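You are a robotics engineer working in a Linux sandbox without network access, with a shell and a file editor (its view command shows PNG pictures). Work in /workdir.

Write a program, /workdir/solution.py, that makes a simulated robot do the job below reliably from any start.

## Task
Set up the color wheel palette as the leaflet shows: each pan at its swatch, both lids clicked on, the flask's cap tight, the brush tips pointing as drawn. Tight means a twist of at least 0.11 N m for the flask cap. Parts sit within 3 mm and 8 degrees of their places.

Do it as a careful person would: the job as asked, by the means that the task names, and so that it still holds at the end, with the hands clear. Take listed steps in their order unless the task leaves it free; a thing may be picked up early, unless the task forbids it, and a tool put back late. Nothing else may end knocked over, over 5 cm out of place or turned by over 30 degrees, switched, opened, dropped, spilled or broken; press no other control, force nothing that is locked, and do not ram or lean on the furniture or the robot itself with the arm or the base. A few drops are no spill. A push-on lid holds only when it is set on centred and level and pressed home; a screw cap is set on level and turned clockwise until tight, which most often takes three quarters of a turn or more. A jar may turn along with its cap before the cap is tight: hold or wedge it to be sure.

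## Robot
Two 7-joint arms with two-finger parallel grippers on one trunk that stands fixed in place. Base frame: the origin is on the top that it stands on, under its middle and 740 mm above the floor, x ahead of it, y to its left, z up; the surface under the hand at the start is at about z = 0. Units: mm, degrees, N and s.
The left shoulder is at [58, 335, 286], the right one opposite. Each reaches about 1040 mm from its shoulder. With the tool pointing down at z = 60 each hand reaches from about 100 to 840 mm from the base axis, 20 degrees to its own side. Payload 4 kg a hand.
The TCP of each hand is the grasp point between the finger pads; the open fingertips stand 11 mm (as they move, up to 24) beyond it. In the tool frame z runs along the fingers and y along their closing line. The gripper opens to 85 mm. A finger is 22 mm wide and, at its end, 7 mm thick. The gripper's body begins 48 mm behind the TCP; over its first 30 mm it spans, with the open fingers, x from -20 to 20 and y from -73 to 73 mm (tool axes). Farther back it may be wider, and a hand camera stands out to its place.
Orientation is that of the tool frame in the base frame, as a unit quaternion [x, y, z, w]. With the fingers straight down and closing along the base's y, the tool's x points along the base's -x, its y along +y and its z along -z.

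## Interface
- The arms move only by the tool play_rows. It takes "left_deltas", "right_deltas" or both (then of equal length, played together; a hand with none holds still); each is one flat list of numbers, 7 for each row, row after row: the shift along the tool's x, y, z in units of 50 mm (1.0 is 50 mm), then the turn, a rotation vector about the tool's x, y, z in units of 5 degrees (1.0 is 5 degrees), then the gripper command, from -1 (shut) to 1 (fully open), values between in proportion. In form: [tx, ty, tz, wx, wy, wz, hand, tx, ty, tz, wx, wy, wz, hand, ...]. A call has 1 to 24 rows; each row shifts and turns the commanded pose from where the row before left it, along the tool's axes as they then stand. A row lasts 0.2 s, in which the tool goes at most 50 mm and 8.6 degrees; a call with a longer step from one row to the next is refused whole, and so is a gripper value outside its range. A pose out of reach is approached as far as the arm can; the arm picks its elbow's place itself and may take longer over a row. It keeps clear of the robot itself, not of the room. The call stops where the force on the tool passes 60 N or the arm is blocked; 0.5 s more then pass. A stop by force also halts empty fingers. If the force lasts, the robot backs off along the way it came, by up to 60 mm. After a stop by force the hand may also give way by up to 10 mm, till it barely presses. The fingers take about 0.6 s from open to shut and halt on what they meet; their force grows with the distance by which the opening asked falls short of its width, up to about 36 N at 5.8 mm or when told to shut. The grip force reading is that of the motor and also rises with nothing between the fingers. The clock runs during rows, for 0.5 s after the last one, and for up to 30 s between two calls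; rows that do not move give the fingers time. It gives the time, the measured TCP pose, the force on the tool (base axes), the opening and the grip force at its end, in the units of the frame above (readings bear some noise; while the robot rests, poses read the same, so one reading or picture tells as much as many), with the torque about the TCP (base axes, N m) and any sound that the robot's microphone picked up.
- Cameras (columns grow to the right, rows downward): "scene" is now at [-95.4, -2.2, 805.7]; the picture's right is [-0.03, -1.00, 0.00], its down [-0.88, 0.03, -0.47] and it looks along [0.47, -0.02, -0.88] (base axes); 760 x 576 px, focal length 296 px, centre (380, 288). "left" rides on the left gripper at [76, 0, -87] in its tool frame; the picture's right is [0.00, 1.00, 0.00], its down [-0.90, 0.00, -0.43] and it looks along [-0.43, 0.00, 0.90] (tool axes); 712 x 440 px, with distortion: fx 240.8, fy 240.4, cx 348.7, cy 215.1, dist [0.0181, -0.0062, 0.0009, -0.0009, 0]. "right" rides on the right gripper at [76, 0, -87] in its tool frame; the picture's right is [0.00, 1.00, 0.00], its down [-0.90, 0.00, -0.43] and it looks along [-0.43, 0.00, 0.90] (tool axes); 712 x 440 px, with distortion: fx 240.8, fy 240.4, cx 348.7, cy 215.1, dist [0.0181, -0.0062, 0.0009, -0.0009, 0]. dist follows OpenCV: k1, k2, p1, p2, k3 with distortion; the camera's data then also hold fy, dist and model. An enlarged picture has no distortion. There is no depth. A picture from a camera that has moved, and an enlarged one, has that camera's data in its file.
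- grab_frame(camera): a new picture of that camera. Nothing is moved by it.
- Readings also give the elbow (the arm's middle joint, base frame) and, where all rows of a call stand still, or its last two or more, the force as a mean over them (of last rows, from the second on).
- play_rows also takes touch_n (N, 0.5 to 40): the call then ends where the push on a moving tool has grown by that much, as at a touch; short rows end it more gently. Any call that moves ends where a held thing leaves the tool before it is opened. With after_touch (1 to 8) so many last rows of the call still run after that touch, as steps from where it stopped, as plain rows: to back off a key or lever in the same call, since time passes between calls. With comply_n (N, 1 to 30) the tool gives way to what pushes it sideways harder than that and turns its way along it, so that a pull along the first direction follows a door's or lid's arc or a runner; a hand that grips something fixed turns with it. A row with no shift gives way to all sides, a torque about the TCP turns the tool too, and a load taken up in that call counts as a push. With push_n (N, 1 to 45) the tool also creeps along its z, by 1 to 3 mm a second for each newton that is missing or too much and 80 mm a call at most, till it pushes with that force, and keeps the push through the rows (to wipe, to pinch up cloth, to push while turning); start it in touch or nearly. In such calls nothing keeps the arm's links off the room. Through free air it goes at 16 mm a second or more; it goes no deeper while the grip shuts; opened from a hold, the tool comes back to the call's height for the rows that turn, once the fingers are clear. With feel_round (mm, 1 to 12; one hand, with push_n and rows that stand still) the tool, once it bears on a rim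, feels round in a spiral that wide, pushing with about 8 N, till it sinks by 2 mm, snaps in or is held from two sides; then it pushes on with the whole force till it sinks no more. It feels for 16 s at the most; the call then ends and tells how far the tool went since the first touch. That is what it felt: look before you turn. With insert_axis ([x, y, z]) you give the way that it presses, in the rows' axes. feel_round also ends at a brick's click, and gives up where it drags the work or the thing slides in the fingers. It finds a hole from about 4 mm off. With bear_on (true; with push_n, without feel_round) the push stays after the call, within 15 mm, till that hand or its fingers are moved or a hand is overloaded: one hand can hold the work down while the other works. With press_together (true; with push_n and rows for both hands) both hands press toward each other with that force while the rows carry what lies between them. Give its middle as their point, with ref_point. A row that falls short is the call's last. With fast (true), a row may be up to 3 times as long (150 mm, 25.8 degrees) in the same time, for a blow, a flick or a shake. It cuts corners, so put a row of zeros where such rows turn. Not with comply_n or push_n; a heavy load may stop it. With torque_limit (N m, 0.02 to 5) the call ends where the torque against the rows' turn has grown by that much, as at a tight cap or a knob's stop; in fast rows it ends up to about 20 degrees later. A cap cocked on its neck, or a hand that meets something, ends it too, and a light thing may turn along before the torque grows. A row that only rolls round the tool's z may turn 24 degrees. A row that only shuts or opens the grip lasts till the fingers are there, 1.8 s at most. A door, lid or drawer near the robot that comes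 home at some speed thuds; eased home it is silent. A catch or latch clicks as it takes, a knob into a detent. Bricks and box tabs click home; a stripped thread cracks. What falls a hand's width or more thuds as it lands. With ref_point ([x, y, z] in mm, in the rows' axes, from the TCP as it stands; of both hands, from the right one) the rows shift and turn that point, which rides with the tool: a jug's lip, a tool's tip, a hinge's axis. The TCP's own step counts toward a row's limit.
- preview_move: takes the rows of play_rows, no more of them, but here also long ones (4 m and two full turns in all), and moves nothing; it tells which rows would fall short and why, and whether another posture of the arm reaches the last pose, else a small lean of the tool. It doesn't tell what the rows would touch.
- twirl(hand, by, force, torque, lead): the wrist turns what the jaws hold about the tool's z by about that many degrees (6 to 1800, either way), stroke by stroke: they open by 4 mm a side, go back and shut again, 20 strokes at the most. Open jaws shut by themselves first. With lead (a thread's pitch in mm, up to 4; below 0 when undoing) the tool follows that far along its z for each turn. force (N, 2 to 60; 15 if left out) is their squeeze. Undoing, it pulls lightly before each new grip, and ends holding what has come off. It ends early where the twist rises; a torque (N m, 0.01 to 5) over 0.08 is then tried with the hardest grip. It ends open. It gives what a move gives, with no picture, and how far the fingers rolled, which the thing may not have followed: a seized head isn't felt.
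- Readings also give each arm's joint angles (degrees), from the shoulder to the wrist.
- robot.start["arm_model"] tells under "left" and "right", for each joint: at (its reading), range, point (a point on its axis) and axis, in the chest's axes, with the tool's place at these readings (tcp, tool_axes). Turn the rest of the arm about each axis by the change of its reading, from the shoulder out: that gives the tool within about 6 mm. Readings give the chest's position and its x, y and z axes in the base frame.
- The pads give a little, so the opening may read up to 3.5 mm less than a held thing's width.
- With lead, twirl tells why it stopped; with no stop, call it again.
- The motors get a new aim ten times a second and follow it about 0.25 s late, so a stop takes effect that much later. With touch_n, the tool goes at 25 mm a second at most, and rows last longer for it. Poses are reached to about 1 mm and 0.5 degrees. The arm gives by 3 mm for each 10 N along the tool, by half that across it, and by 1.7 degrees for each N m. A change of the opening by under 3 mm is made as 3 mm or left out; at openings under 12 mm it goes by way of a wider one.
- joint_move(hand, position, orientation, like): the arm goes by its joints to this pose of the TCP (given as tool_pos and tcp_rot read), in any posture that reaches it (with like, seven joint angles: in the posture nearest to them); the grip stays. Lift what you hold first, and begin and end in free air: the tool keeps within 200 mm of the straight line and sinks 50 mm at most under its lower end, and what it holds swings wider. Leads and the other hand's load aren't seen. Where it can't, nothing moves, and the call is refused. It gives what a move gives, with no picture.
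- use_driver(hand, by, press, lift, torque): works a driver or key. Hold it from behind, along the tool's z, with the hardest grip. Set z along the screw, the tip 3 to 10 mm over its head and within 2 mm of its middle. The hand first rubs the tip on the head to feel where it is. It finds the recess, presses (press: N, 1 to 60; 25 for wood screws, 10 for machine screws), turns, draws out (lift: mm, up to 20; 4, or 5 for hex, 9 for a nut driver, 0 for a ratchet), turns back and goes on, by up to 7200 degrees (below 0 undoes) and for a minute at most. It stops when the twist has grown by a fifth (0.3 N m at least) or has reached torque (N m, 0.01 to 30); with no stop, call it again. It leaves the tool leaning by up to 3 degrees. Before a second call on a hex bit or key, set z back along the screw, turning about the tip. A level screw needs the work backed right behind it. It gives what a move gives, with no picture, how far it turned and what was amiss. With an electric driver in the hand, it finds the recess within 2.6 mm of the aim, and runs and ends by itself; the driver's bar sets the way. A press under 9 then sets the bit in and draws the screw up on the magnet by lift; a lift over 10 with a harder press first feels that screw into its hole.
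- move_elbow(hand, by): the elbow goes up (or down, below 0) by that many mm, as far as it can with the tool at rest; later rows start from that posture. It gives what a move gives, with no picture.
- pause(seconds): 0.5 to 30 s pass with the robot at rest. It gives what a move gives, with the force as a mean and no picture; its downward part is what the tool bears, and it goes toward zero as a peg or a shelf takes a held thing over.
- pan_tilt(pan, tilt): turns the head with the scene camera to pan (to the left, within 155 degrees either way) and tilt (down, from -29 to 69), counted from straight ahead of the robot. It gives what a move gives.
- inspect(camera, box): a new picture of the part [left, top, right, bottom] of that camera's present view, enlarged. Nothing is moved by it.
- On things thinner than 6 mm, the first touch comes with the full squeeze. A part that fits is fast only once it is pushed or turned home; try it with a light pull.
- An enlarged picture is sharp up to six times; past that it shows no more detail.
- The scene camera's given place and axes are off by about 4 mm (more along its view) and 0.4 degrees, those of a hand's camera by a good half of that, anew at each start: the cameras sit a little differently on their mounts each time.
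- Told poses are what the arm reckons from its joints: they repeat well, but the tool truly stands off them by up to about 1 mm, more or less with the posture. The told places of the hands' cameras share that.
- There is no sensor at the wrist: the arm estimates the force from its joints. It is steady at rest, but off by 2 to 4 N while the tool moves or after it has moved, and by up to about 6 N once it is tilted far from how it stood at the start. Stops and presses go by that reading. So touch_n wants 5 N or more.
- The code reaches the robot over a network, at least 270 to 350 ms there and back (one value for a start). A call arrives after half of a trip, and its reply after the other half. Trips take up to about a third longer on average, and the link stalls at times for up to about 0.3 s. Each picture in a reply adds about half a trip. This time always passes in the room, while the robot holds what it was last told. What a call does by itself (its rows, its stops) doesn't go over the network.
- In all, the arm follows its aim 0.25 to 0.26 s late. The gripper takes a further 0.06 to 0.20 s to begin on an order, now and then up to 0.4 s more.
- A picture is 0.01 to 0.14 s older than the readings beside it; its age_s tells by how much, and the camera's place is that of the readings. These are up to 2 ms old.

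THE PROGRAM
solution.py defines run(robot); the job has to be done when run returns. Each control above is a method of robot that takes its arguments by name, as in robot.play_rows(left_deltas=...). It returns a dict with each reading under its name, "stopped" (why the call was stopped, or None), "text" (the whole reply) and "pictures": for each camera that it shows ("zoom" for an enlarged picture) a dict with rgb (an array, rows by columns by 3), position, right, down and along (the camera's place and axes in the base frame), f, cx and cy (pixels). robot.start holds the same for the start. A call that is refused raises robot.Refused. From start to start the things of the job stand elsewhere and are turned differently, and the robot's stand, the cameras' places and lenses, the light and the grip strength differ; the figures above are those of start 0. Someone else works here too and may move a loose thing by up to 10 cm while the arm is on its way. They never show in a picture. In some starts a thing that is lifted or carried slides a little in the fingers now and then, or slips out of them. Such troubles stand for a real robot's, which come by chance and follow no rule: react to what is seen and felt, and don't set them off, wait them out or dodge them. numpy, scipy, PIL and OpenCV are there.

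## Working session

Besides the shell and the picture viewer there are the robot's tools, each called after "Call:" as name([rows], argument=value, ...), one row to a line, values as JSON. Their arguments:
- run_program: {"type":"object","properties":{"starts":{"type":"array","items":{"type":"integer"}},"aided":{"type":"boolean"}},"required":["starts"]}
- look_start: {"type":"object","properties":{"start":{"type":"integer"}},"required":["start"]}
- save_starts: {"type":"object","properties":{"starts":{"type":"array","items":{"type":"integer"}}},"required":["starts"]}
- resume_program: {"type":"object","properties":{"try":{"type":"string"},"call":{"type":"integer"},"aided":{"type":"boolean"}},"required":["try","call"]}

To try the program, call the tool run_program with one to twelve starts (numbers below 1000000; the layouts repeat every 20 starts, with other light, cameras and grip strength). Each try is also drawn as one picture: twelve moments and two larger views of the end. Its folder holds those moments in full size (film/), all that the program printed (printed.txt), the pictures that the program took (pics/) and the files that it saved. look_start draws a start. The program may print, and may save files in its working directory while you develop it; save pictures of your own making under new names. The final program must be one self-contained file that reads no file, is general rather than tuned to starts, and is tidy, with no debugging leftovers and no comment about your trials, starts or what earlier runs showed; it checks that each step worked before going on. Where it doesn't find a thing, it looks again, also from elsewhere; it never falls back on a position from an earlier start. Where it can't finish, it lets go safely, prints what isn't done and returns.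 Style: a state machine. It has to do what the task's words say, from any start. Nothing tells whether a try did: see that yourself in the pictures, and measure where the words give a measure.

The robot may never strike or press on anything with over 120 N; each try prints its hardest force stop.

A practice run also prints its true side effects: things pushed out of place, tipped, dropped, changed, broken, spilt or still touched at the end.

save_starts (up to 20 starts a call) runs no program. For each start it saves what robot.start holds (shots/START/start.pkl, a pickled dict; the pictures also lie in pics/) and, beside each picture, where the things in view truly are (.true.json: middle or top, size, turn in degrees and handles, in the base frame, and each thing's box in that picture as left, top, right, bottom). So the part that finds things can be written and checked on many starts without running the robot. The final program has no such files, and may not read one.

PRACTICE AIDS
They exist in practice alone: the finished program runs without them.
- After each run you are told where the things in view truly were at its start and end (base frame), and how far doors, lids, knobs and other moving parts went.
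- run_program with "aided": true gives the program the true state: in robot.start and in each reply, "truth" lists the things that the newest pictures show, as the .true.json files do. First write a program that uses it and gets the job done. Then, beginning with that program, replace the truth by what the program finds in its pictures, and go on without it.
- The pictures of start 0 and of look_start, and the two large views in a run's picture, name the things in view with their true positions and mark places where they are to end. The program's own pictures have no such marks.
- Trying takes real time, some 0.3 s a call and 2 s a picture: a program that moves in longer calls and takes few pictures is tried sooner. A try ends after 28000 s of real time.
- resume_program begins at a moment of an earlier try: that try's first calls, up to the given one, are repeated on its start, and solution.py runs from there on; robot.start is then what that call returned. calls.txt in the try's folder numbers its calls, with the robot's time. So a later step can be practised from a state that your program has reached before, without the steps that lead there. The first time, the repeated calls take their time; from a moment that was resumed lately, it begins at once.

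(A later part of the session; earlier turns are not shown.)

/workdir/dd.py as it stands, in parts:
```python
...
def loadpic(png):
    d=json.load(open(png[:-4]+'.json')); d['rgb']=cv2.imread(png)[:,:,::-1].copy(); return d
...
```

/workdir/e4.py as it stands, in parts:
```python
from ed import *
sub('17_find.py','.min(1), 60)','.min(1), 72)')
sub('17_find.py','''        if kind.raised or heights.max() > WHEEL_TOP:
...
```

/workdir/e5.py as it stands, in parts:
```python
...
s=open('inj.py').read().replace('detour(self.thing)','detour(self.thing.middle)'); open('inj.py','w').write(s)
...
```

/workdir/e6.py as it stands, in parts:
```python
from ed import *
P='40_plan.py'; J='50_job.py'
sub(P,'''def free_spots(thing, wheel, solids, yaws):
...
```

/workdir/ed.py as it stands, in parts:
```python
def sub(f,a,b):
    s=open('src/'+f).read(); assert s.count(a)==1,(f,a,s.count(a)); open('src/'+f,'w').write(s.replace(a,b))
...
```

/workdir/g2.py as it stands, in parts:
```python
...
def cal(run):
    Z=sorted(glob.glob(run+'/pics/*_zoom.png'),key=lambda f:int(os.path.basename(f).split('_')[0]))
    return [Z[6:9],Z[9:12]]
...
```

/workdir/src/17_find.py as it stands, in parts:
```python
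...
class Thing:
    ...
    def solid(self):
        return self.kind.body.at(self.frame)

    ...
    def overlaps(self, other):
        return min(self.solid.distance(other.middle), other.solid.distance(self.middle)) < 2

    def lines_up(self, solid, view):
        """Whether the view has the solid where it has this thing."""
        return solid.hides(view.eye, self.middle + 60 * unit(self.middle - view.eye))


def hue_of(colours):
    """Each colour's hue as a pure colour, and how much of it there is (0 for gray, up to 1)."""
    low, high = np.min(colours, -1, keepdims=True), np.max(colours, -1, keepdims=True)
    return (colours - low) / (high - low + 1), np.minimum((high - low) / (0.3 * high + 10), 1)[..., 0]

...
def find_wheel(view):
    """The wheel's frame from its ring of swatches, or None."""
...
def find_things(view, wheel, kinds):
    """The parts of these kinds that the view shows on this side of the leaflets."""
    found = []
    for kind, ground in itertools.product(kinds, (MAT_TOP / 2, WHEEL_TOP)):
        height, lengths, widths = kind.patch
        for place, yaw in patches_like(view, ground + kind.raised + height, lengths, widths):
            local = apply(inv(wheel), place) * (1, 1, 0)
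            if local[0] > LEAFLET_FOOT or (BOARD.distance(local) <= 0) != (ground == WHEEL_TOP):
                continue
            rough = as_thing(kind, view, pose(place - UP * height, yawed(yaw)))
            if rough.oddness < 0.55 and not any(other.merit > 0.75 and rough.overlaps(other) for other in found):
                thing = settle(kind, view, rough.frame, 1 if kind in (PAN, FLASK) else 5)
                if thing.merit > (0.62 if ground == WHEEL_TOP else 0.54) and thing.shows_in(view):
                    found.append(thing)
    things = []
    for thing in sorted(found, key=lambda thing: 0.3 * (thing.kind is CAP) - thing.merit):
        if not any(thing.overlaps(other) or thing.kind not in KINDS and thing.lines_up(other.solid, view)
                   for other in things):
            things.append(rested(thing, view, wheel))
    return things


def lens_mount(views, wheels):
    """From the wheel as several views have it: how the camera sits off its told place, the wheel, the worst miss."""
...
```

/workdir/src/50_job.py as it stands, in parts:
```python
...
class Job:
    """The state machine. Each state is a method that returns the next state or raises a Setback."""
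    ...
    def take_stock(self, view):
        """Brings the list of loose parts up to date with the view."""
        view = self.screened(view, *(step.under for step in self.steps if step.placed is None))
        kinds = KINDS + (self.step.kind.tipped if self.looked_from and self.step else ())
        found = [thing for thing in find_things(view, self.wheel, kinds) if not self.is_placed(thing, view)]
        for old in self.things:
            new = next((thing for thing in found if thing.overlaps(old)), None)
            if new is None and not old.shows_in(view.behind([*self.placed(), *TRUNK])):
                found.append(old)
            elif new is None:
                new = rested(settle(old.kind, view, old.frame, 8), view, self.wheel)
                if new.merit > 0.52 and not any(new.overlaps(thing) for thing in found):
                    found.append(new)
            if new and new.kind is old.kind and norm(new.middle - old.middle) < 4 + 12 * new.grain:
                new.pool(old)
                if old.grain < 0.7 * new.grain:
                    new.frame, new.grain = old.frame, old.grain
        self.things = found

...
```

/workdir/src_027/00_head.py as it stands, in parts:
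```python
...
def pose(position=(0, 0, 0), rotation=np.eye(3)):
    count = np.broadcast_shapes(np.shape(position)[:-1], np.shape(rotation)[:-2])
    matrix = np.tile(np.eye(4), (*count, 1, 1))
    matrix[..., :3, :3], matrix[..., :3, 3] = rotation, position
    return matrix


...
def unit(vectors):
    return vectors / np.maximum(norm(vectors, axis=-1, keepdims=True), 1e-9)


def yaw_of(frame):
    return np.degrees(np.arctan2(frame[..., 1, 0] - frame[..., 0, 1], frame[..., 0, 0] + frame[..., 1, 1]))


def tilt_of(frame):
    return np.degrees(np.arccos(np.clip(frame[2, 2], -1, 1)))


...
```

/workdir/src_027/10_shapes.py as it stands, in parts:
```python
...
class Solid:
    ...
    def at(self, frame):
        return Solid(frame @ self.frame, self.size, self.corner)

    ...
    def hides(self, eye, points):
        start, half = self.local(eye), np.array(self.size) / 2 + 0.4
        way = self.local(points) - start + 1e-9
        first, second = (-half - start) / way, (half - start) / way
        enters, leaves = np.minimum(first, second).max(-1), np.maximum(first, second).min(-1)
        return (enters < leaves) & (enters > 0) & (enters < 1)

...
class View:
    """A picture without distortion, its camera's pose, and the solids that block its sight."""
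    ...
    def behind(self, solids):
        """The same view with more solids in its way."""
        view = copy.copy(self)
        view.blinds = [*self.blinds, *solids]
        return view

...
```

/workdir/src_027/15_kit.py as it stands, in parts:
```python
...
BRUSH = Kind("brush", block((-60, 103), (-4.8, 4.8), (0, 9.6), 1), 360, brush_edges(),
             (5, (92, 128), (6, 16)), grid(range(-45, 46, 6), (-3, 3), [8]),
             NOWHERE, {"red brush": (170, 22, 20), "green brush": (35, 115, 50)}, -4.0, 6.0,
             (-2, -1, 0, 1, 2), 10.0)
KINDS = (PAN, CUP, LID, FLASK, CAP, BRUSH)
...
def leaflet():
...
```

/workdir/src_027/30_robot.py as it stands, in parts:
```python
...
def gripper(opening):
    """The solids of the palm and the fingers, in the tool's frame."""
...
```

```bash
cd /workdir && cat > g6.py <<'E'
from rp import *
from g2 import cal
run='runs/027_start140'
views=[View([loadpic(f)]) for f in cal(run)[0]]
m,w,miss=lens_mount(views,[find_wheel(v) for v in views])
J=Job.__new__(Job); J.steps=leaflet(); J.things=[]; J.wheel=w; J.step=None; J.looked_from=[]
lens=pose([76,0,-87],np.column_stack([[0,1,0],unit(np.array([-.9,0,-.43])),unit(np.array([-.43,0,.9]))]))
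def show(n):
    for t in J.things:
        if t.kind is BRUSH: print(n,t.middle,'yaw %.0f tilt %.1f agree %.2f merit %.2f grain %.2f'%(yaw_of(t.frame),tilt_of(t.frame),t.agreement,t.merit,t.grain),t.tint,'%.2f'%t.oddness)
J.take_stock(View([loadpic(f'{run}/pics/{n}_zoom.png') for n in range(176,182)])); show(176)
Z=sorted(glob.glob(run+'/pics/*_zoom.png'),key=lambda f:int(os.path.basename(f).split('_')[0]))
for f in Z:
    n=int(os.path.basename(f).split('_')[0]); p=loadpic(f)
    if 340<n<=494 and p['position'][2]>200:
        v=View([p],m); tool=v.told@inv(lens)
        J.things=[t for t in J.things if t.kind is BRUSH]
        J.take_stock(v.behind([s.at(tool) for s in gripper(87)])); show(n)
E
python g6.py | tail -32
```

```text
420 [ 485.39 -235.62   22.68] yaw -90 tilt 0.0 agree 0.98 merit 0.95 grain 0.44 green brush 0.07
420 [ 489.07 -238.54   13.58] yaw -93 tilt 6.9 agree 0.85 merit 0.81 grain 0.45 green brush 0.04
441 [ 445.28 -235.36   23.2 ] yaw -90 tilt 0.0 agree 1.00 merit 0.99 grain 0.44 red brush 0.01
441 [ 485.39 -235.62   22.68] yaw -90 tilt 0.0 agree 0.98 merit 0.95 grain 0.44 green brush 0.07
441 [ 489.07 -238.54   13.58] yaw -93 tilt 6.9 agree 0.85 merit 0.81 grain 0.45 green brush 0.04
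450 [ 445.28 -235.36   23.2 ] yaw -90 tilt 0.0 agree 1.00 merit 0.99 grain 0.44 red brush 0.01
450 [ 485.39 -235.62   22.68] yaw -90 tilt 0.0 agree 0.98 merit 0.95 grain 0.44 green brush 0.07
450 [ 489.07 -238.54   13.58] yaw -93 tilt 6.9 agree 0.85 merit 0.81 grain 0.45 green brush 0.04
453 [ 445.28 -235.36   23.2 ] yaw -90 tilt 0.0 agree 1.00 merit 0.99 grain 0.44 red brush 0.01
453 [ 485.39 -235.62   22.68] yaw -90 tilt 0.0 agree 0.98 merit 0.95 grain 0.44 green brush 0.07
453 [ 489.07 -238.54   13.58] yaw -93 tilt 6.9 agree 0.85 merit 0.81 grain 0.45 green brush 0.04
464 [ 445.28 -235.36   23.2 ] yaw -90 tilt 0.0 agree 1.00 merit 0.99 grain 0.44 red brush 0.01
464 [ 485.39 -235.62   22.68] yaw -90 tilt 0.0 agree 0.98 merit 0.95 grain 0.44 green brush 0.07
464 [ 489.07 -238.54   13.58] yaw -93 tilt 6.9 agree 0.85 merit 0.81 grain 0.45 green brush 0.04
465 [ 445.28 -235.36   23.2 ] yaw -90 tilt 0.0 agree 1.00 merit 0.99 grain 0.44 red brush 0.01
465 [ 485.39 -235.62   22.68] yaw -90 tilt 0.0 agree 0.98 merit 0.95 grain 0.44 green brush 0.07
465 [ 489.07 -238.54   13.58] yaw -93 tilt 6.9 agree 0.85 merit 0.81 grain 0.45 green brush 0.04
466 [ 445.28 -235.36   23.2 ] yaw -90 tilt 0.0 agree 1.00 merit 0.99 grain 0.44 red brush 0.01
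466 [ 485.39 -235.62   22.68] yaw -90 tilt 0.0 agree 0.98 merit 0.95 grain 0.44 green brush 0.07
466 [ 489.07 -238.54   13.58] yaw -93 tilt 6.9 agree 0.85 merit 0.81 grain 0.45 green brush 0.04
467 [ 445.28 -235.36   23.2 ] yaw -90 tilt 0.0 agree 1.00 merit 0.99 grain 0.44 red brush 0.01
467 [ 485.39 -235.62   22.68] yaw -90 tilt 0.0 agree 0.98 merit 0.95 grain 0.44 green brush 0.07
467 [ 489.07 -238.54   13.58] yaw -93 tilt 6.9 agree 0.85 merit 0.81 grain 0.45 green brush 0.04
469 [ 445.28 -235.36   23.2 ] yaw -90 tilt 0.0 agree 1.00 merit 0.99 grain 0.44 red brush 0.01
469 [ 485.39 -235.62   22.68] yaw -90 tilt 0.0 agree 0.98 merit 0.95 grain 0.44 green brush 0.07
469 [ 489.07 -238.54   13.58] yaw -93 tilt 6.9 agree 0.85 merit 0.81 grain 0.45 green brush 0.04
489 [ 445.28 -235.36   23.2 ] yaw -90 tilt 0.0 agree 1.00 merit 0.99 grain 0.44 red brush 0.01
489 [ 485.39 -235.62   22.68] yaw -90 tilt 0.0 agree 0.98 merit 0.95 grain 0.44 green brush 0.07
489 [ 489.07 -238.54   13.58] yaw -93 tilt 6.9 agree 0.85 merit 0.81 grain 0.45 green brush 0.04
494 [ 444.96 -235.09   23.45] yaw -90 tilt 0.0 agree 1.00 merit 0.99 grain 0.54 red brush 0.01
494 [ 484.92 -235.41   22.82] yaw -90 tilt 0.0 agree 1.00 merit 0.97 grain 0.54 green brush 0.07
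494 [ 485.02 -244.71    5.13] yaw -90 tilt 0.0 agree 0.84 merit 0.80 grain 0.58 green brush 0.07
```

```bash
cd /workdir && cat > e_.py <<'E'
from ed import *
sub('17_find.py','''        return solid.hides(view.eye, self.middle + 60 * unit(self.middle - view.eye))
''','''        return solid.hides(view.eye, self.middle + 60 * unit(self.middle - view.eye))

    def doubles(self, other, view):
        """Whether it is the other one seen again; a tipped or like-coloured one may be misjudged in its depth."""
        doubtful = self.kind not in KINDS or self.tint == other.tint
        return self.overlaps(other) or doubtful and self.lines_up(other.solid, view)
''')
sub('17_find.py','''        if not any(thing.overlaps(other) or thing.kind not in KINDS and thing.lines_up(other.solid, view)
                   for other in things):
''','''        if not any(thing.doubles(other, view) for other in things):
''')
sub('50_job.py','not any(new.overlaps(thing) for thing in found)','not any(new.doubles(thing, view) for thing in found)')
E
python e_.py && python g6.py | tail -4 && awk 'length>120' src/*.py && ./mk.sh dev.py && cat dev.py | head -70
```

```text
489 [ 445.28 -235.36   23.2 ] yaw -90 tilt 0.0 agree 1.00 merit 0.99 grain 0.44 red brush 0.01
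489 [ 485.39 -235.62   22.68] yaw -90 tilt 0.0 agree 0.98 merit 0.95 grain 0.44 green brush 0.07
494 [ 444.96 -235.09   23.45] yaw -90 tilt 0.0 agree 1.00 merit 0.99 grain 0.54 red brush 0.01
494 [ 484.92 -235.41   22.82] yaw -90 tilt 0.0 agree 1.00 merit 0.97 grain 0.54 green brush 0.07


# ================= dev hooks (never part of the final file)
import time as _time, pickle as _pickle, os as _os
np.set_printoptions(precision=2, suppress=True, linewidth=200)
_LOG = None; _T0 = _time.time(); _N = [0]; _JOB = [None]; _TRUTH = {}
def L(*a):
    global _LOG
    if _LOG is None: _LOG = open('log.txt', 'w')
    print(*a, file=_LOG, flush=True)
def P(f): return '%s r%s' % (f[:3, 3].round(2), turn_of(f[:3, :3]).round(1))
def PY(f): return '%s yaw %.1f tilt %.1f' % (f[:3, 3].round(2), yaw_of(f), tilt_of(f))
class _R:
    def __init__(s, r): s.r = r; s.start = r.start; s.Refused = r.Refused
    def __getattr__(s, name):
        def call(**k):
            _N[0] += 1
            try: o = getattr(s.r, name)(**k)
            except s.r.Refused as e:
                L('   #%d %s REFUSED %s' % (_N[0], name, e)); raise
            if name in ('inspect', 'grab_frame'):
                _TRUTH['now'] = o.get('truth') or []
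                L('   #%d %s %s %s' % (_N[0], name, k.get('camera'), k.get('box'))); return o
            h = k.get('hand') or ('left' if 'left_deltas' in k else 'right')
            if name == 'twirl': L('   keys', [k for k in o if not k.startswith(('left', 'right'))], repr(o.get('fingers rolled')))
            extra = [l for l in o['text'].split('\n') if not l.startswith(('left_', 'right_', 'chest', 'head', 'clock')) and 'joints allow' not in l]
            L('   #%d %s %s n%d %s p%s F%s w%.1f t%.0f %s' % (_N[0], name, h[0], len(k.get(h + '_deltas', [])) // 7, {a: b for a, b in k.items() if a in ('touch_n', 'push_n')} or '',
              o[h + '_tool_pos'], o[h + '_contact_force'], o[h + '_width'], o['clock'], ' | '.join(extra)[:400]))
            return o
        return call
def _truth(thing):
    best = None
    for t in _TRUTH.get('now', []):
        d = thing.middle - t['centre']
        if norm(d) < 25 and (best is None or norm(d) < norm(best[1])): best = (t['name'], d)
    return 'vs %s %s' % (best[0][:10], best[1].round(1)) if best else ''
def _wrap(owner, name, after=None, before=None):
    f = getattr(owner, name) if owner else globals()[name]
    def g(*a, **k):
        if before: before(*a, **k)
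        o = f(*a, **k)
        if after: after(o, *a, **k)
        return o
    if owner: setattr(owner, name, g)
    else: globals()[name] = g
for _s in State:
    if hasattr(Job, _s.name.lower()):
        _wrap(Job, _s.name.lower(), before=lambda job, _s=_s: L('== %s %s (real %.0f cpu %.0f)' % (_s.name, job.step.name if job.step else '', _time.time() - _T0, _time.process_time())))
_wrap(Job, 'count', before=lambda job, st, tr: L('!! SETBACK', st.name, tr))
_wrap(None, 'lens_mount', lambda o, *a: L('  mount', P(o[0]), 'wheel', PY(o[1]), 'miss %.2f' % o[2]))
_wrap(None, 'find_wheel', lambda o, *a: L('  find_wheel', None if o is None else PY(o)))
def _planned(_, job):
    o, th = job.plan, job.thing
    L('  plan', job.errand.name, o.arm.side, th.kind.name, PY(th.frame), 'agr %.2f odd %.2f' % (th.agreement, th.oddness), _truth(th), 'lean %.0f w %.0f/%.0f spin %.0f h %.0f' % (np.degrees(np.arcsin(o.grasp[2, 0])), o.width, o.opening, o.spin, o.height), 'q', o.posture.round(), '' if job.errand is State.SEAT else 'to %s face %s' % (PY(o.seat @ o.twist), job.face.round(1)))
_wrap(Job, 'head_for_part', _planned)
_wrap(None, 'aligned', lambda o, th, fr: L('  near', PY(th.frame), 'agr %.2f odd %.2f' % (th.agreement, th.oddness), 'moved', (o - fr)[:3, 3].round(1), '%.1f' % angle_between(o, fr), _truth(th)))
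_wrap(None, 'gripped', lambda o, kind, view, guess, last, tool, width: L('  held', (inv(tool) @ o[0])[:3, 3].round(2), 'dr', turn_of((inv(tool) @ o[0] @ inv(guess) @ tool)[:3, :3]).round(1), 'd', (inv(tool) @ o[0] - inv(tool) @ guess)[:3, 3].round(2), 'agr %.2f' % o[1]))
_fit = fit
def fit(model, views, guess, spread, *a, **k):
    o = _fit(model, views, guess, spread, *a, **k)
    if model is WHEEL: L('  wheel', PY(o[0]), 'agr %.2f' % o[1])
    return o
_wrap(Job, 'sight_held', lambda o, job: L('  off seat', P(inv(job.seat_of(job.step) @ job.plan.twist) @ job.arm.tool @ job.held)))
_wrap(Job, 'height_of_held', lambda o, job: L('  down', P(inv(job.seat_of(job.step) @ job.plan.twist) @ job.arm.tool @ job.held)))
_wrap(Job, 'sits', lambda o, job, step, view, *a: L('  sits', step.name, o[1], PY(inv(job.seat_of(step)) @ o[0].frame), 'agr %.2f unlike %.2f' % (o[0].agreement, o[0].unlike[step.tint])))
_wrap(Job, 'take_stock', lambda o, job, view: L('  stock', len(job.things), ' '.join('%s%s%.1f' % ((t.tint[:4] if t.kind in KINDS else t.tint[-4:].upper()), t.middle.round().astype(int), t.merit) for t in job.things if view.sees(t.middle[None])[0]).replace('  ', ' ')))
_REC = []; _ZOOMS = [0]
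def _looked(view, cam, frame, points, tiles=(1, 1)):
    n = tiles[0] * tiles[1]
    view.rec = dict(zooms=list(range(_ZOOMS[0], _ZOOMS[0] + n)), mount=cam.mount, blinds=[], truth=_TRUTH.get('now'), call=_N[0])
```

Call:
run_program(starts=[142,143,144,145,146,147,148,149,150,151,152,153], aided=false)

```text
start 142: the program ran to its end; ended at 883 s after 456 calls; force stops 0; side effects: none; picture: runs/028_start142/film.png
truly, at the start (base frame, mm): lemon whole pan middle [315.0, 294.0, 12.0], turned -16.0 degrees; ochre whole pan middle [240.0, 297.0, 12.0], turned 3.0 degrees; orange whole pan middle [426.0, 297.0, 12.0], turned -3.0 degrees; scarlet whole pan middle [426.0, 245.0, 12.0], turned -6.0 degrees; rose whole pan middle [364.0, 245.0, 12.0], turned 0.0 degrees; violet whole pan middle [278.0, 422.0, 6.0], turned 163.0 degrees; ultramarine whole pan middle [364.0, 297.0, 12.0], turned 0.0 degrees; turquoise whole pan middle [240.0, 245.0, 12.0], turned 5.0 degrees; sap green whole pan middle [302.0, 245.0, 12.0], turned 0.0 degrees; umber whole pan middle [217.0, 386.0, 10.0], turned -46.0 degrees; gray whole pan middle [444.0, 356.0, 12.0], turned -172.0 degrees; black whole pan middle [354.0, 355.0, 12.0], turned -167.0 degrees; dipper cup middle [115.0, -161.0, 12.0], turned 63.0 degrees; dipper cup middle [110.0, -252.0, 12.0], turned 102.0 degrees; square water flask middle [383.0, -170.0, 33.0], turned -87.0 degrees; red travel brush middle [445.0, -203.0, 23.0], turned -156.0 degrees
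truly, at the end (base frame, mm): lemon whole pan middle [428.0, 73.0, 29.0], turned 0.0 degrees; ochre whole pan middle [416.0, 29.0, 29.0], turned -30.0 degrees; orange whole pan middle [384.0, -4.0, 29.0], turned -60.0 degrees; scarlet whole pan middle [340.0, -15.0, 29.0], turned 90.0 degrees; rose whole pan middle [296.0, -3.0, 29.0], turned 60.0 degrees; violet whole pan middle [264.0, 29.0, 29.0], turned -150.0 degrees; ultramarine whole pan middle [253.0, 73.0, 29.0], turned 0.0 degrees; turquoise whole pan middle [264.0, 118.0, 29.0], turned -30.0 degrees; sap green whole pan middle [296.0, 149.0, 29.0], turned -60.0 degrees; umber whole pan middle [340.0, 162.0, 29.0], turned -90.0 degrees; gray whole pan middle [384.0, 150.0, 29.0], turned -120.0 degrees; black whole pan middle [417.0, 117.0, 29.0], turned -149.0 degrees; dipper cup middle [340.0, 120.0, 35.0], turned 17.0 degrees; dipper cup middle [340.0, 26.0, 35.0], turned 99.0 degrees; square water flask middle [340.0, 73.0, 50.0], turned -89.0 degrees; red travel brush middle [329.0, -68.0, 35.0], turned -37.0 degrees
The palette is set up.

start 143: the program ran to its end; ended at 883 s after 468 calls; force stops 0; side effects: none; picture: runs/028_start143/film.png
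truly, at the start (base frame, mm): lemon whole pan middle [250.0, 317.0, 12.0], turned 159.0 degrees; ochre whole pan middle [190.0, 297.0, 12.0], turned 3.0 degrees; orange whole pan middle [407.0, 302.0, 12.0], turned 17.0 degrees; scarlet whole pan middle [389.0, 248.0, 12.0], turned -32.0 degrees; rose whole pan middle [314.0, 245.0, 12.0], turned 0.0 degrees; violet whole pan middle [260.0, 388.0, 10.0], turned 40.0 degrees; ultramarine whole pan middle [314.0, 297.0, 12.0], turned 0.0 degrees; turquoise whole pan middle [190.0, 245.0, 12.0], turned 5.0 degrees; sap green whole pan middle [252.0, 245.0, 12.0], turned 0.0 degrees; umber whole pan middle [190.0, 349.0, 12.0], turned 4.0 degrees; gray whole pan middle [376.0, 349.0, 12.0], turned 1.0 degrees; black whole pan middle [314.0, 349.0, 12.0], turned 2.0 degrees; dipper cup middle [97.0, -167.0, 12.0], turned -128.0 degrees; dipper cup middle [95.0, -245.0, 12.0], turned 176.0 degrees; square water flask middle [333.0, -170.0, 33.0], turned -87.0 degrees; red travel brush middle [395.0, -203.0, 23.0], turned -160.0 degrees
truly, at the end (base frame, mm): lemon whole pan middle [378.0, 73.0, 29.0], turned 180.0 degrees; ochre whole pan middle [366.0, 29.0, 29.0], turned -30.0 degrees; orange whole pan middle [334.0, -2.0, 29.0], turned -60.0 degrees; scarlet whole pan middle [290.0, -14.0, 29.0], turned -90.0 degrees; rose whole pan middle [247.0, -3.0, 29.0], turned 60.0 degrees; violet whole pan middle [214.0, 29.0, 29.0], turned 30.0 degrees; ultramarine whole pan middle [201.0, 73.0, 29.0], turned 0.0 degrees; turquoise whole pan middle [214.0, 117.0, 29.0], turned -30.0 degrees; sap green whole pan middle [246.0, 150.0, 29.0], turned -60.0 degrees; umber whole pan middle [291.0, 161.0, 29.0], turned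 -90.0 degrees; gray whole pan middle [334.0, 149.0, 29.0], turned 60.0 degrees; black whole pan middle [366.0, 118.0, 29.0], turned 30.0 degrees; dipper cup middle [290.0, 120.0, 35.0], turned -126.0 degrees; dipper cup middle [290.0, 27.0, 35.0], turned 153.0 degrees; square water flask middle [290.0, 73.0, 50.0], turned -89.0 degrees; red travel brush middle [279.0, -67.0, 35.0], turned -90.0 degrees
right cup's lid, grasp: the fingers met something
The palette is set up.

start 144: the program ran to its end; ended at 859 s after 454 calls; force stops 0; side effects: none; picture: runs/028_start144/film.png
truly, at the start (base frame, mm): lemon whole pan middle [302.0, 247.0, 12.0], turned 4.0 degrees; ochre whole pan middle [240.0, 247.0, 12.0], turned 3.0 degrees; orange whole pan middle [426.0, 247.0, 12.0], turned -3.0 degrees; scarlet whole pan middle [426.0, 195.0, 12.0], turned -6.0 degrees; rose whole pan middle [364.0, 195.0, 12.0], turned 0.0 degrees; violet whole pan middle [313.0, 299.0, 12.0], turned -177.0 degrees; ultramarine whole pan middle [379.0, 248.0, 12.0], turned -55.0 degrees; turquoise whole pan middle [240.0, 195.0, 12.0], turned 5.0 degrees; sap green whole pan middle [302.0, 195.0, 12.0], turned 0.0 degrees; umber whole pan middle [255.0, 337.0, 9.0], turned 178.0 degrees; gray whole pan middle [426.0, 299.0, 12.0], turned 1.0 degrees; black whole pan middle [377.0, 298.0, 12.0], turned -64.0 degrees; dipper cup middle [240.0, -220.0, 18.0], turned -90.0 degrees; dipper cup middle [201.0, -279.0, 17.0], turned 67.0 degrees; square water flask middle [383.0, -220.0, 33.0], turned -87.0 degrees; red travel brush middle [445.0, -253.0, 23.0], turned -161.0 degrees
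truly, at the end (base frame, mm): lemon whole pan middle [427.0, 24.0, 29.0], turned 0.0 degrees; ochre whole pan middle [416.0, -20.0, 29.0], turned -30.0 degrees; orange whole pan middle [385.0, -54.0, 29.0], turned -60.0 degrees; scarlet whole pan middle [340.0, -66.0, 29.0], turned 90.0 degrees; rose whole pan middle [296.0, -53.0, 29.0], turned 60.0 degrees; violet whole pan middle [264.0, -20.0, 29.0], turned -150.0 degrees; ultramarine whole pan middle [252.0, 22.0, 29.0], turned 0.0 degrees; turquoise whole pan middle [263.0, 67.0, 29.0], turned -31.0 degrees; sap green whole pan middle [296.0, 99.0, 29.0], turned -60.0 degrees; umber whole pan middle [340.0, 112.0, 29.0], turned 91.0 degrees; gray whole pan middle [384.0, 99.0, 29.0], turned 60.0 degrees; black whole pan middle [416.0, 67.0, 29.0], turned -151.0 degrees; dipper cup middle [339.0, 69.0, 35.0], turned -58.0 degrees; dipper cup middle [339.0, -23.0, 35.0], turned 55.0 degrees; square water flask middle [340.0, 23.0, 50.0], turned -89.0 degrees; red travel brush middle [328.0, -117.0, 35.0], turned -90.0 degrees
The palette is set up.

start 145: the program ran to its end; ended at 965 s after 493 calls; force stops 0; side effects: none; picture: runs/028_start145/film.png
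truly, at the start (base frame, mm): lemon whole pan middle [278.0, 157.0, 12.0], turned 78.0 degrees; ochre whole pan middle [210.0, 160.0, 12.0], turned -172.0 degrees; orange whole pan middle [426.0, 147.0, 12.0], turned -3.0 degrees; scarlet whole pan middle [418.0, 78.0, 12.0], turned 103.0 degrees; rose whole pan middle [375.0, 88.0, 12.0], turned 117.0 degrees; violet whole pan middle [283.0, 269.0, 6.0], turned 85.0 degrees; ultramarine whole pan middle [364.0, 147.0, 12.0], turned 0.0 degrees; turquoise whole pan middle [240.0, 95.0, 12.0], turned 5.0 degrees; sap green whole pan middle [302.0, 95.0, 12.0], turned 0.0 degrees; umber whole pan middle [173.0, 220.0, 6.0], turned 150.0 degrees; gray whole pan middle [426.0, 199.0, 12.0], turned 1.0 degrees; black whole pan middle [364.0, 199.0, 12.0], turned 2.0 degrees; dipper cup middle [201.0, -321.0, 17.0], turned -55.0 degrees; square water flask middle [383.0, -320.0, 33.0], turned -87.0 degrees; red travel brush middle [445.0, -353.0, 23.0], turned -155.0 degrees; green travel brush middle [485.0, -356.0, 23.0], turned -95.0 degrees
truly, at the end (base frame, mm): lemon whole pan middle [428.0, -76.0, 29.0], turned 0.0 degrees; ochre whole pan middle [416.0, -120.0, 29.0], turned 150.0 degrees; orange whole pan middle [385.0, -153.0, 29.0], turned -60.0 degrees; scarlet whole pan middle [340.0, -165.0, 29.0], turned 90.0 degrees; rose whole pan middle [296.0, -153.0, 29.0], turned 60.0 degrees; violet whole pan middle [263.0, -121.0, 29.0], turned 30.0 degrees; ultramarine whole pan middle [252.0, -77.0, 29.0], turned 0.0 degrees; turquoise whole pan middle [264.0, -33.0, 29.0], turned -30.0 degrees; sap green whole pan middle [297.0, -1.0, 29.0], turned -60.0 degrees; umber whole pan middle [340.0, 11.0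, 29.0], turned 90.0 degrees; gray whole pan middle [385.0, 0.0, 29.0], turned 60.0 degrees; black whole pan middle [417.0, -33.0, 29.0], turned 30.0 degrees; dipper cup middle [340.0, -30.0, 35.0], turned -80.0 degrees; dipper cup middle [340.0, -122.0, 35.0], turned 17.0 degrees; square water flask middle [340.0, -77.0, 50.0], turned -91.0 degrees; red travel brush middle [329.0, -218.0, 35.0], turned 59.0 degrees
scarlet pan, grasp: it is not where it was seen
The palette is set up.

start 146: the program ran to its end; ended at 1397 s after 723 calls; force stops 0; side effects: none; picture: runs/028_start146/film.png
truly, at the start (base frame, mm): lemon whole pan middle [302.0, 297.0, 12.0], turned 4.0 degrees; ochre whole pan middle [205.0, 334.0, 11.0], turned 169.0 degrees; orange whole pan middle [426.0, 297.0, 12.0], turned -3.0 degrees; scarlet whole pan middle [417.0, 228.0, 12.0], turned 174.0 degrees; rose whole pan middle [364.0, 245.0, 12.0], turned 0.0 degrees; violet whole pan middle [302.0, 349.0, 12.0], turned -6.0 degrees; ultramarine whole pan middle [364.0, 297.0, 12.0], turned 0.0 degrees; turquoise whole pan middle [240.0, 245.0, 12.0], turned 5.0 degrees; sap green whole pan middle [302.0, 245.0, 12.0], turned 0.0 degrees; umber whole pan middle [228.0, 416.0, 6.0], turned 93.0 degrees; gray whole pan middle [441.0, 349.0, 12.0], turned -69.0 degrees; black whole pan middle [364.0, 349.0, 12.0], turned 2.0 degrees; dipper cup middle [290.0, -344.0, 12.0], turned -174.0 degrees; dipper cup middle [103.0, -237.0, 12.0], turned -110.0 degrees; square water flask middle [383.0, -170.0, 33.0], turned -87.0 degrees; red travel brush middle [445.0, -203.0, 23.0], turned -157.0 degrees
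truly, at the end (base frame, mm): lemon whole pan middle [428.0, 72.0, 29.0], turned 1.0 degrees; ochre whole pan middle [417.0, 30.0, 29.0], turned 150.0 degrees; orange whole pan middle [384.0, -4.0, 29.0], turned -60.0 degrees; scarlet whole pan middle [339.0, -15.0, 29.0], turned -90.0 degrees; rose whole pan middle [296.0, -3.0, 29.0], turned 60.0 degrees; violet whole pan middle [264.0, 29.0, 29.0], turned 32.0 degrees; ultramarine whole pan middle [252.0, 73.0, 29.0], turned 0.0 degrees; turquoise whole pan middle [264.0, 118.0, 29.0], turned -30.0 degrees; sap green whole pan middle [296.0, 149.0, 29.0], turned -60.0 degrees; umber whole pan middle [340.0, 161.0, 29.0], turned 90.0 degrees; gray whole pan middle [384.0, 148.0, 29.0], turned -120.0 degrees; black whole pan middle [417.0, 117.0, 29.0], turned 30.0 degrees; dipper cup middle [340.0, 119.0, 35.0], turned 167.0 degrees; square water flask middle [340.0, 73.0, 50.0], turned -90.0 degrees; red travel brush middle [328.0, -67.0, 35.0], turned 53.0 degrees; green travel brush middle [331.0, -98.0, 35.0], turned 23.0 degrees
scarlet pan, grasp: it is not where it was seen
ochre pan, seat: it has slid too far in the fingers
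ochre pan, seat: it has slid too far in the fingers
ochre pan, grasp: it lies otherwise than it seemed
ochre pan, grasp: it lies otherwise than it seemed
ochre pan, grasp: it lies otherwise than it seemed
ochre pan, grasp: it lies otherwise than it seemed
ochre pan, grasp: it lies otherwise than it seemed
ochre pan, grasp: it lies otherwise than it seemed
ochre pan, grasp: the fingers did not close on it
ochre pan, grasp: the fingers met something
ochre pan, grasp: the fingers met something
ochre pan, grasp: the fingers met something
ochre pan, grasp: the fingers met something
ochre pan, seat: it has slid too far in the fingers
ochre pan, grasp: the fingers met something
The palette is set up.

start 147: the program ran to its end; ended at 1081 s after 530 calls; force stops 0; side effects: none; picture: runs/028_start147/film.png
truly, at the start (base frame, mm): lemon whole pan middle [302.0, 347.0, 12.0], turned 4.0 degrees; ochre whole pan middle [240.0, 347.0, 12.0], turned 3.0 degrees; orange whole pan middle [426.0, 347.0, 12.0], turned -3.0 degrees; scarlet whole pan middle [445.0, 280.0, 12.0], turned 121.0 degrees; rose whole pan middle [373.0, 300.0, 12.0], turned 57.0 degrees; violet whole pan middle [280.0, 440.0, 9.0], turned 115.0 degrees; ultramarine whole pan middle [364.0, 347.0, 12.0], turned 0.0 degrees; turquoise whole pan middle [240.0, 295.0, 12.0], turned 5.0 degrees; sap green whole pan middle [302.0, 295.0, 12.0], turned 0.0 degrees; gray whole pan middle [426.0, 399.0, 12.0], turned 1.0 degrees; black whole pan middle [364.0, 399.0, 12.0], turned 2.0 degrees; dipper cup middle [90.0, -125.0, 12.0], turned -145.0 degrees; dipper cup middle [100.0, -204.0, 12.0], turned 63.0 degrees; square water flask middle [383.0, -120.0, 33.0], turned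 -87.0 degrees; red travel brush middle [445.0, -153.0, 23.0], turned -155.0 degrees; green travel brush middle [485.0, -156.0, 23.0], turned -95.0 degrees
truly, at the end (base frame, mm): lemon whole pan middle [427.0, 124.0, 29.0], turned 0.0 degrees; ochre whole pan middle [416.0, 80.0, 29.0], turned -30.0 degrees; orange whole pan middle [384.0, 47.0, 29.0], turned -59.0 degrees; scarlet whole pan middle [340.0, 35.0, 29.0], turned 90.0 degrees; rose whole pan middle [296.0, 47.0, 29.0], turned 60.0 degrees; violet whole pan middle [265.0, 79.0, 29.0], turned -150.0 degrees; ultramarine whole pan middle [252.0, 123.0, 29.0], turned 0.0 degrees; turquoise whole pan middle [264.0, 167.0, 29.0], turned -29.0 degrees; sap green whole pan middle [296.0, 200.0, 29.0], turned -60.0 degrees; umber whole pan middle [340.0, 212.0, 29.0], turned -89.0 degrees; gray whole pan middle [385.0, 199.0, 29.0], turned 60.0 degrees; black whole pan middle [416.0, 168.0, 29.0], turned 30.0 degrees; dipper cup middle [340.0, 169.0, 35.0], turned -159.0 degrees; dipper cup middle [340.0, 77.0, 35.0], turned 75.0 degrees; square water flask middle [340.0, 123.0, 50.0], turned -90.0 degrees; red travel brush middle [328.0, -17.0, 35.0], turned 52.0 degrees
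orange pan, grasp: it is not where it was seen
flask's cap, seat: it has slid too far in the fingers
The palette is set up.

start 148: the program ran to its end; ended at 1196 s after 573 calls; force stops 0; side effects: none; picture: runs/028_start148/film.png
truly, at the start (base frame, mm): lemon whole pan middle [302.0, 147.0, 12.0], turned 4.0 degrees; ochre whole pan middle [235.0, 168.0, 12.0], turned -175.0 degrees; orange whole pan middle [412.0, 161.0, 12.0], turned 20.0 degrees; scarlet whole pan middle [426.0, 95.0, 12.0], turned -6.0 degrees; rose whole pan middle [364.0, 95.0, 12.0], turned 0.0 degrees; violet whole pan middle [328.0, 273.0, 6.0], turned -109.0 degrees; ultramarine whole pan middle [364.0, 147.0, 12.0], turned 0.0 degrees; turquoise whole pan middle [240.0, 95.0, 12.0], turned 5.0 degrees; sap green whole pan middle [302.0, 95.0, 12.0], turned 0.0 degrees; umber whole pan middle [232.0, 289.0, 6.0], turned 47.0 degrees; gray whole pan middle [426.0, 199.0, 12.0], turned 1.0 degrees; black whole pan middle [364.0, 199.0, 12.0], turned 2.0 degrees; dipper cup middle [181.0, -313.0, 12.0], turned -48.0 degrees; square water flask middle [383.0, -320.0, 33.0], turned -87.0 degrees; red travel brush middle [445.0, -353.0, 23.0], turned -155.0 degrees; green travel brush middle [485.0, -356.0, 23.0], turned -95.0 degrees
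truly, at the end (base frame, mm): lemon whole pan middle [428.0, -77.0, 29.0], turned 0.0 degrees; ochre whole pan middle [416.0, -121.0, 29.0], turned 149.0 degrees; orange whole pan middle [384.0, -154.0, 29.0], turned -59.0 degrees; scarlet whole pan middle [340.0, -165.0, 29.0], turned -90.0 degrees; rose whole pan middle [296.0, -154.0, 29.0], turned 60.0 degrees; violet whole pan middle [264.0, -121.0, 29.0], turned -150.0 degrees; ultramarine whole pan middle [252.0, -77.0, 29.0], turned -1.0 degrees; turquoise whole pan middle [264.0, -32.0, 29.0], turned -30.0 degrees; sap green whole pan middle [296.0, 0.0, 29.0], turned -60.0 degrees; umber whole pan middle [340.0, 11.0, 29.0], turned 90.0 degrees; gray whole pan middle [384.0, -1.0, 29.0], turned 60.0 degrees; black whole pan middle [416.0, -33.0, 29.0], turned 30.0 degrees; dipper cup middle [340.0, -31.0, 35.0], turned -42.0 degrees; dipper cup middle [340.0, -123.0, 35.0], turned -156.0 degrees; square water flask middle [340.0, -77.0, 50.0], turned -90.0 degrees; red travel brush middle [328.0, -218.0, 35.0], turned 64.0 degrees
scarlet pan, grasp: it is not where it was seen
ochre pan, carry: it slipped out of the fingers
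ochre pan, lay: it is turned over or laid aside
ochre pan, lay: it is turned over or laid aside
ochre pan, lay: it is turned over or laid aside
The palette is set up.

start 149: the program ran to its end; ended at 1852 s after 865 calls; force stops 0; side effects: none; picture: runs/028_start149/film.png
truly, at the start (base frame, mm): lemon whole pan middle [302.0, 347.0, 12.0], turned 4.0 degrees; ochre whole pan middle [204.0, 346.0, 11.0], turned 57.0 degrees; orange whole pan middle [426.0, 347.0, 12.0], turned -3.0 degrees; scarlet whole pan middle [426.0, 295.0, 12.0], turned -6.0 degrees; rose whole pan middle [364.0, 295.0, 12.0], turned 0.0 degrees; violet whole pan middle [302.0, 399.0, 12.0], turned -6.0 degrees; ultramarine whole pan middle [364.0, 347.0, 12.0], turned 0.0 degrees; turquoise whole pan middle [240.0, 295.0, 12.0], turned 5.0 degrees; sap green whole pan middle [302.0, 295.0, 12.0], turned 0.0 degrees; umber whole pan middle [233.0, 422.0, 12.0], turned -5.0 degrees; gray whole pan middle [426.0, 399.0, 12.0], turned 1.0 degrees; black whole pan middle [364.0, 399.0, 12.0], turned 2.0 degrees; dipper cup middle [140.0, -131.0, 12.0], turned -153.0 degrees; dipper cup middle [117.0, -202.0, 12.0], turned -147.0 degrees; square water flask middle [383.0, -120.0, 33.0], turned -87.0 degrees; red travel brush middle [445.0, -153.0, 23.0], turned -162.0 degrees
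truly, at the end (base frame, mm): lemon whole pan middle [428.0, 122.0, 29.0], turned 0.0 degrees; ochre whole pan middle [417.0, 79.0, 29.0], turned 150.0 degrees; orange whole pan middle [384.0, 47.0, 29.0], turned -60.0 degrees; scarlet whole pan middle [340.0, 35.0, 29.0], turned 90.0 degrees; rose whole pan middle [297.0, 47.0, 29.0], turned 60.0 degrees; violet whole pan middle [264.0, 78.0, 29.0], turned 30.0 degrees; ultramarine whole pan middle [252.0, 123.0, 29.0], turned 0.0 degrees; turquoise whole pan middle [264.0, 167.0, 29.0], turned -30.0 degrees; sap green whole pan middle [296.0, 200.0, 29.0], turned -60.0 degrees; umber whole pan middle [341.0, 211.0, 29.0], turned 90.0 degrees; gray whole pan middle [384.0, 200.0, 29.0], turned 60.0 degrees; black whole pan middle [417.0, 168.0, 29.0], turned 30.0 degrees; dipper cup middle [340.0, 169.0, 35.0], turned -130.0 degrees; dipper cup middle [340.0, 77.0, 35.0], turned -161.0 degrees; square water flask middle [340.0, 123.0, 50.0], turned -89.0 degrees; red travel brush middle [329.0, -18.0, 35.0], turned 53.0 degrees
ochre pan, carry: it slipped out of the fingers
ochre pan, drag: it is drawn into the open
ochre pan, drag: it is drawn into the open
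ochre pan, drag: it is drawn into the open
ochre pan, drag: it is drawn into the open
ochre pan, carry: a pose is out of reach
ochre pan, carry: a pose is out of reach
ochre pan, carry: a pose is out of reach
ochre pan, grasp: it lies otherwise than it seemed
ochre pan, grasp: it lies otherwise than it seemed
ochre pan, carry: a pose is out of reach
ochre pan, lay: it is turned over or laid aside
rose pan, grasp: it is not where it was seen
ochre pan, lay: it is turned over or laid aside
ochre pan, lay: it is turned over or laid aside
ochre pan, lay: it is turned over or laid aside
ochre pan, lay: it is turned over or laid aside
ochre pan, lay: it is turned over or laid aside
ochre pan, lay: it is turned over or laid aside
The palette is set up.

start 150: the program ran to its end; ended at 1023 s after 529 calls; force stops 0; side effects: none; picture: runs/028_start150/film.png
truly, at the start (base frame, mm): lemon whole pan middle [252.0, 197.0, 12.0], turned 4.0 degrees; ochre whole pan middle [190.0, 197.0, 12.0], turned 3.0 degrees; orange whole pan middle [376.0, 197.0, 12.0], turned -3.0 degrees; scarlet whole pan middle [376.0, 145.0, 12.0], turned -6.0 degrees; rose whole pan middle [327.0, 123.0, 12.0], turned 10.0 degrees; violet whole pan middle [243.0, 329.0, 6.0], turned -64.0 degrees; ultramarine whole pan middle [314.0, 197.0, 12.0], turned 0.0 degrees; turquoise whole pan middle [190.0, 145.0, 12.0], turned 5.0 degrees; sap green whole pan middle [252.0, 145.0, 12.0], turned 0.0 degrees; umber whole pan middle [168.0, 286.0, 10.0], turned 119.0 degrees; gray whole pan middle [376.0, 249.0, 12.0], turned 1.0 degrees; black whole pan middle [314.0, 249.0, 12.0], turned 2.0 degrees; dipper cup middle [208.0, -282.0, 18.0], turned -21.0 degrees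; square water flask middle [348.0, -254.0, 33.0], turned -174.0 degrees; red travel brush middle [395.0, -303.0, 23.0], turned -157.0 degrees; green travel brush middle [435.0, -306.0, 23.0], turned -95.0 degrees
truly, at the end (base frame, mm): lemon whole pan middle [378.0, -27.0, 29.0], turned 0.0 degrees; ochre whole pan middle [367.0, -71.0, 29.0], turned -30.0 degrees; orange whole pan middle [334.0, -104.0, 29.0], turned -60.0 degrees; scarlet whole pan middle [290.0, -116.0, 29.0], turned -90.0 degrees; rose whole pan middle [246.0, -103.0, 29.0], turned 60.0 degrees; violet whole pan middle [213.0, -70.0, 29.0], turned -150.0 degrees; ultramarine whole pan middle [202.0, -26.0, 29.0], turned 0.0 degrees; turquoise whole pan middle [213.0, 17.0, 29.0], turned -30.0 degrees; sap green whole pan middle [246.0, 50.0, 29.0], turned -60.0 degrees; umber whole pan middle [290.0, 61.0, 29.0], turned 89.0 degrees; gray whole pan middle [335.0, 49.0, 29.0], turned 60.0 degrees; black whole pan middle [367.0, 17.0, 29.0], turned 30.0 degrees; dipper cup middle [290.0, 19.0, 35.0], turned -50.0 degrees; dipper cup middle [289.0, -73.0, 35.0], turned 79.0 degrees; square water flask middle [290.0, -27.0, 50.0], turned 180.0 degrees; red travel brush middle [279.0, -168.0, 35.0], turned 71.0 degrees
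scarlet pan, grasp: it is not where it was seen
flask's cap, seat: it has slid too far in the fingers
The palette is set up.

start 151: the program ran to its end; ended at 1007 s after 497 calls; force stops 0; side effects: none; picture: runs/028_start151/film.png
truly, at the start (base frame, mm): lemon whole pan middle [302.0, 347.0, 12.0], turned 4.0 degrees; ochre whole pan middle [240.0, 347.0, 12.0], turned 3.0 degrees; orange whole pan middle [450.0, 336.0, 12.0], turned -141.0 degrees; scarlet whole pan middle [418.0, 287.0, 12.0], turned 108.0 degrees; rose whole pan middle [364.0, 295.0, 12.0], turned 0.0 degrees; violet whole pan middle [315.0, 424.0, 12.0], turned 17.0 degrees; ultramarine whole pan middle [364.0, 347.0, 12.0], turned 0.0 degrees; turquoise whole pan middle [240.0, 295.0, 12.0], turned 5.0 degrees; sap green whole pan middle [302.0, 295.0, 12.0], turned 0.0 degrees; umber whole pan middle [255.0, 440.0, 9.0], turned 133.0 degrees; gray whole pan middle [426.0, 399.0, 12.0], turned 1.0 degrees; black whole pan middle [364.0, 399.0, 12.0], turned 2.0 degrees; dipper cup middle [298.0, -289.0, 12.0], turned -85.0 degrees; dipper cup middle [158.0, -223.0, 12.0], turned 118.0 degrees; square water flask middle [398.0, -120.0, 33.0], turned 168.0 degrees; red travel brush middle [445.0, -153.0, 23.0], turned -159.0 degrees
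truly, at the end (base frame, mm): lemon whole pan middle [428.0, 123.0, 29.0], turned 0.0 degrees; ochre whole pan middle [416.0, 79.0, 29.0], turned -30.0 degrees; orange whole pan middle [384.0, 47.0, 29.0], turned -60.0 degrees; scarlet whole pan middle [340.0, 35.0, 29.0], turned 90.0 degrees; rose whole pan middle [296.0, 47.0, 29.0], turned 60.0 degrees; violet whole pan middle [264.0, 79.0, 29.0], turned 30.0 degrees; ultramarine whole pan middle [252.0, 124.0, 29.0], turned 0.0 degrees; turquoise whole pan middle [264.0, 167.0, 29.0], turned -30.0 degrees; sap green whole pan middle [296.0, 200.0, 29.0], turned -60.0 degrees; umber whole pan middle [340.0, 211.0, 29.0], turned 90.0 degrees; gray whole pan middle [384.0, 200.0, 29.0], turned 60.0 degrees; black whole pan middle [416.0, 168.0, 29.0], turned 30.0 degrees; dipper cup middle [340.0, 77.0, 35.0], turned -72.0 degrees; dipper cup middle [340.0, 170.0, 35.0], turned 137.0 degrees; square water flask middle [340.0, 123.0, 50.0], turned 180.0 degrees; red travel brush middle [328.0, -18.0, 35.0], turned 60.0 degrees
lemon pan, grasp: the fingers did not close on it
flask's cap, seat: it has slid too far in the fingers
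The palette is set up.

start 152: the program ran to its end; ended at 866 s after 456 calls; force stops 0; side effects: none; picture: runs/028_start152/film.png
truly, at the start (base frame, mm): lemon whole pan middle [302.0, 247.0, 12.0], turned 4.0 degrees; ochre whole pan middle [240.0, 247.0, 12.0], turned 3.0 degrees; orange whole pan middle [426.0, 247.0, 12.0], turned -3.0 degrees; scarlet whole pan middle [426.0, 195.0, 12.0], turned -6.0 degrees; rose whole pan middle [364.0, 180.0, 12.0], turned 0.0 degrees; violet whole pan middle [293.0, 310.0, 12.0], turned 137.0 degrees; ultramarine whole pan middle [346.0, 257.0, 12.0], turned 90.0 degrees; turquoise whole pan middle [240.0, 195.0, 12.0], turned 5.0 degrees; sap green whole pan middle [302.0, 195.0, 12.0], turned 0.0 degrees; umber whole pan middle [240.0, 299.0, 12.0], turned 4.0 degrees; gray whole pan middle [426.0, 299.0, 12.0], turned 1.0 degrees; black whole pan middle [364.0, 299.0, 12.0], turned 2.0 degrees; dipper cup middle [156.0, -219.0, 12.0], turned 145.0 degrees; dipper cup middle [168.0, -360.0, 12.0], turned -64.0 degrees; square water flask middle [383.0, -220.0, 33.0], turned -87.0 degrees; red travel brush middle [445.0, -253.0, 23.0], turned -163.0 degrees
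truly, at the end (base frame, mm): lemon whole pan middle [427.0, 23.0, 29.0], turned 0.0 degrees; ochre whole pan middle [416.0, -21.0, 29.0], turned -30.0 degrees; orange whole pan middle [384.0, -54.0, 29.0], turned -60.0 degrees; scarlet whole pan middle [341.0, -65.0, 29.0], turned 90.0 degrees; rose whole pan middle [296.0, -54.0, 29.0], turned 60.0 degrees; violet whole pan middle [264.0, -22.0, 29.0], turned -150.0 degrees; ultramarine whole pan middle [251.0, 23.0, 29.0], turned 0.0 degrees; turquoise whole pan middle [264.0, 67.0, 29.0], turned -30.0 degrees; sap green whole pan middle [297.0, 99.0, 29.0], turned -60.0 degrees; umber whole pan middle [340.0, 110.0, 29.0], turned -90.0 degrees; gray whole pan middle [385.0, 100.0, 29.0], turned 60.0 degrees; black whole pan middle [417.0, 67.0, 29.0], turned 30.0 degrees; dipper cup middle [339.0, 69.0, 35.0], turned 158.0 degrees; dipper cup middle [340.0, -24.0, 35.0], turned -77.0 degrees; square water flask middle [340.0, 23.0, 50.0], turned -90.0 degrees; red travel brush middle [329.0, -118.0, 35.0], turned 49.0 degrees
The palette is set up.

start 153: the program ran to its end; ended at 954 s after 489 calls; force stops 0; side effects: none; picture: runs/028_start153/film.png
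truly, at the start (base frame, mm): lemon whole pan middle [302.0, 297.0, 12.0], turned 4.0 degrees; ochre whole pan middle [224.0, 295.0, 12.0], turned 103.0 degrees; orange whole pan middle [426.0, 297.0, 12.0], turned -3.0 degrees; scarlet whole pan middle [426.0, 245.0, 12.0], turned -6.0 degrees; rose whole pan middle [364.0, 245.0, 12.0], turned 0.0 degrees; violet whole pan middle [197.0, 428.0, 6.0], turned -118.0 degrees; ultramarine whole pan middle [364.0, 297.0, 12.0], turned 0.0 degrees; turquoise whole pan middle [240.0, 245.0, 12.0], turned 5.0 degrees; sap green whole pan middle [302.0, 245.0, 12.0], turned 0.0 degrees; umber whole pan middle [240.0, 349.0, 12.0], turned 4.0 degrees; gray whole pan middle [426.0, 349.0, 12.0], turned 1.0 degrees; black whole pan middle [370.0, 357.0, 12.0], turned 138.0 degrees; dipper cup middle [140.0, -164.0, 12.0], turned -91.0 degrees; dipper cup middle [246.0, -297.0, 18.0], turned 6.0 degrees; square water flask middle [383.0, -170.0, 33.0], turned -87.0 degrees; red travel brush middle [445.0, -203.0, 23.0], turned -158.0 degrees
truly, at the end (base frame, mm): lemon whole pan middle [428.0, 73.0, 29.0], turned 0.0 degrees; ochre whole pan middle [416.0, 29.0, 29.0], turned 149.0 degrees; orange whole pan middle [384.0, -4.0, 29.0], turned -60.0 degrees; scarlet whole pan middle [341.0, -15.0, 29.0], turned 89.0 degrees; rose whole pan middle [296.0, -3.0, 29.0], turned 60.0 degrees; violet whole pan middle [263.0, 30.0, 29.0], turned -150.0 degrees; ultramarine whole pan middle [252.0, 73.0, 29.0], turned 0.0 degrees; turquoise whole pan middle [264.0, 117.0, 29.0], turned -30.0 degrees; sap green whole pan middle [296.0, 149.0, 29.0], turned -60.0 degrees; umber whole pan middle [341.0, 161.0, 29.0], turned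 90.0 degrees; gray whole pan middle [384.0, 150.0, 29.0], turned 60.0 degrees; black whole pan middle [417.0, 117.0, 29.0], turned -150.0 degrees; dipper cup middle [340.0, 119.0, 35.0], turned -131.0 degrees; dipper cup middle [340.0, 28.0, 35.0], turned -4.0 degrees; square water flask middle [340.0, 73.0, 50.0], turned -90.0 degrees; red travel brush middle [329.0, -68.0, 35.0], turned 47.0 degrees
right cup's lid, grasp: it is not where it was seen
The palette is set up.
```

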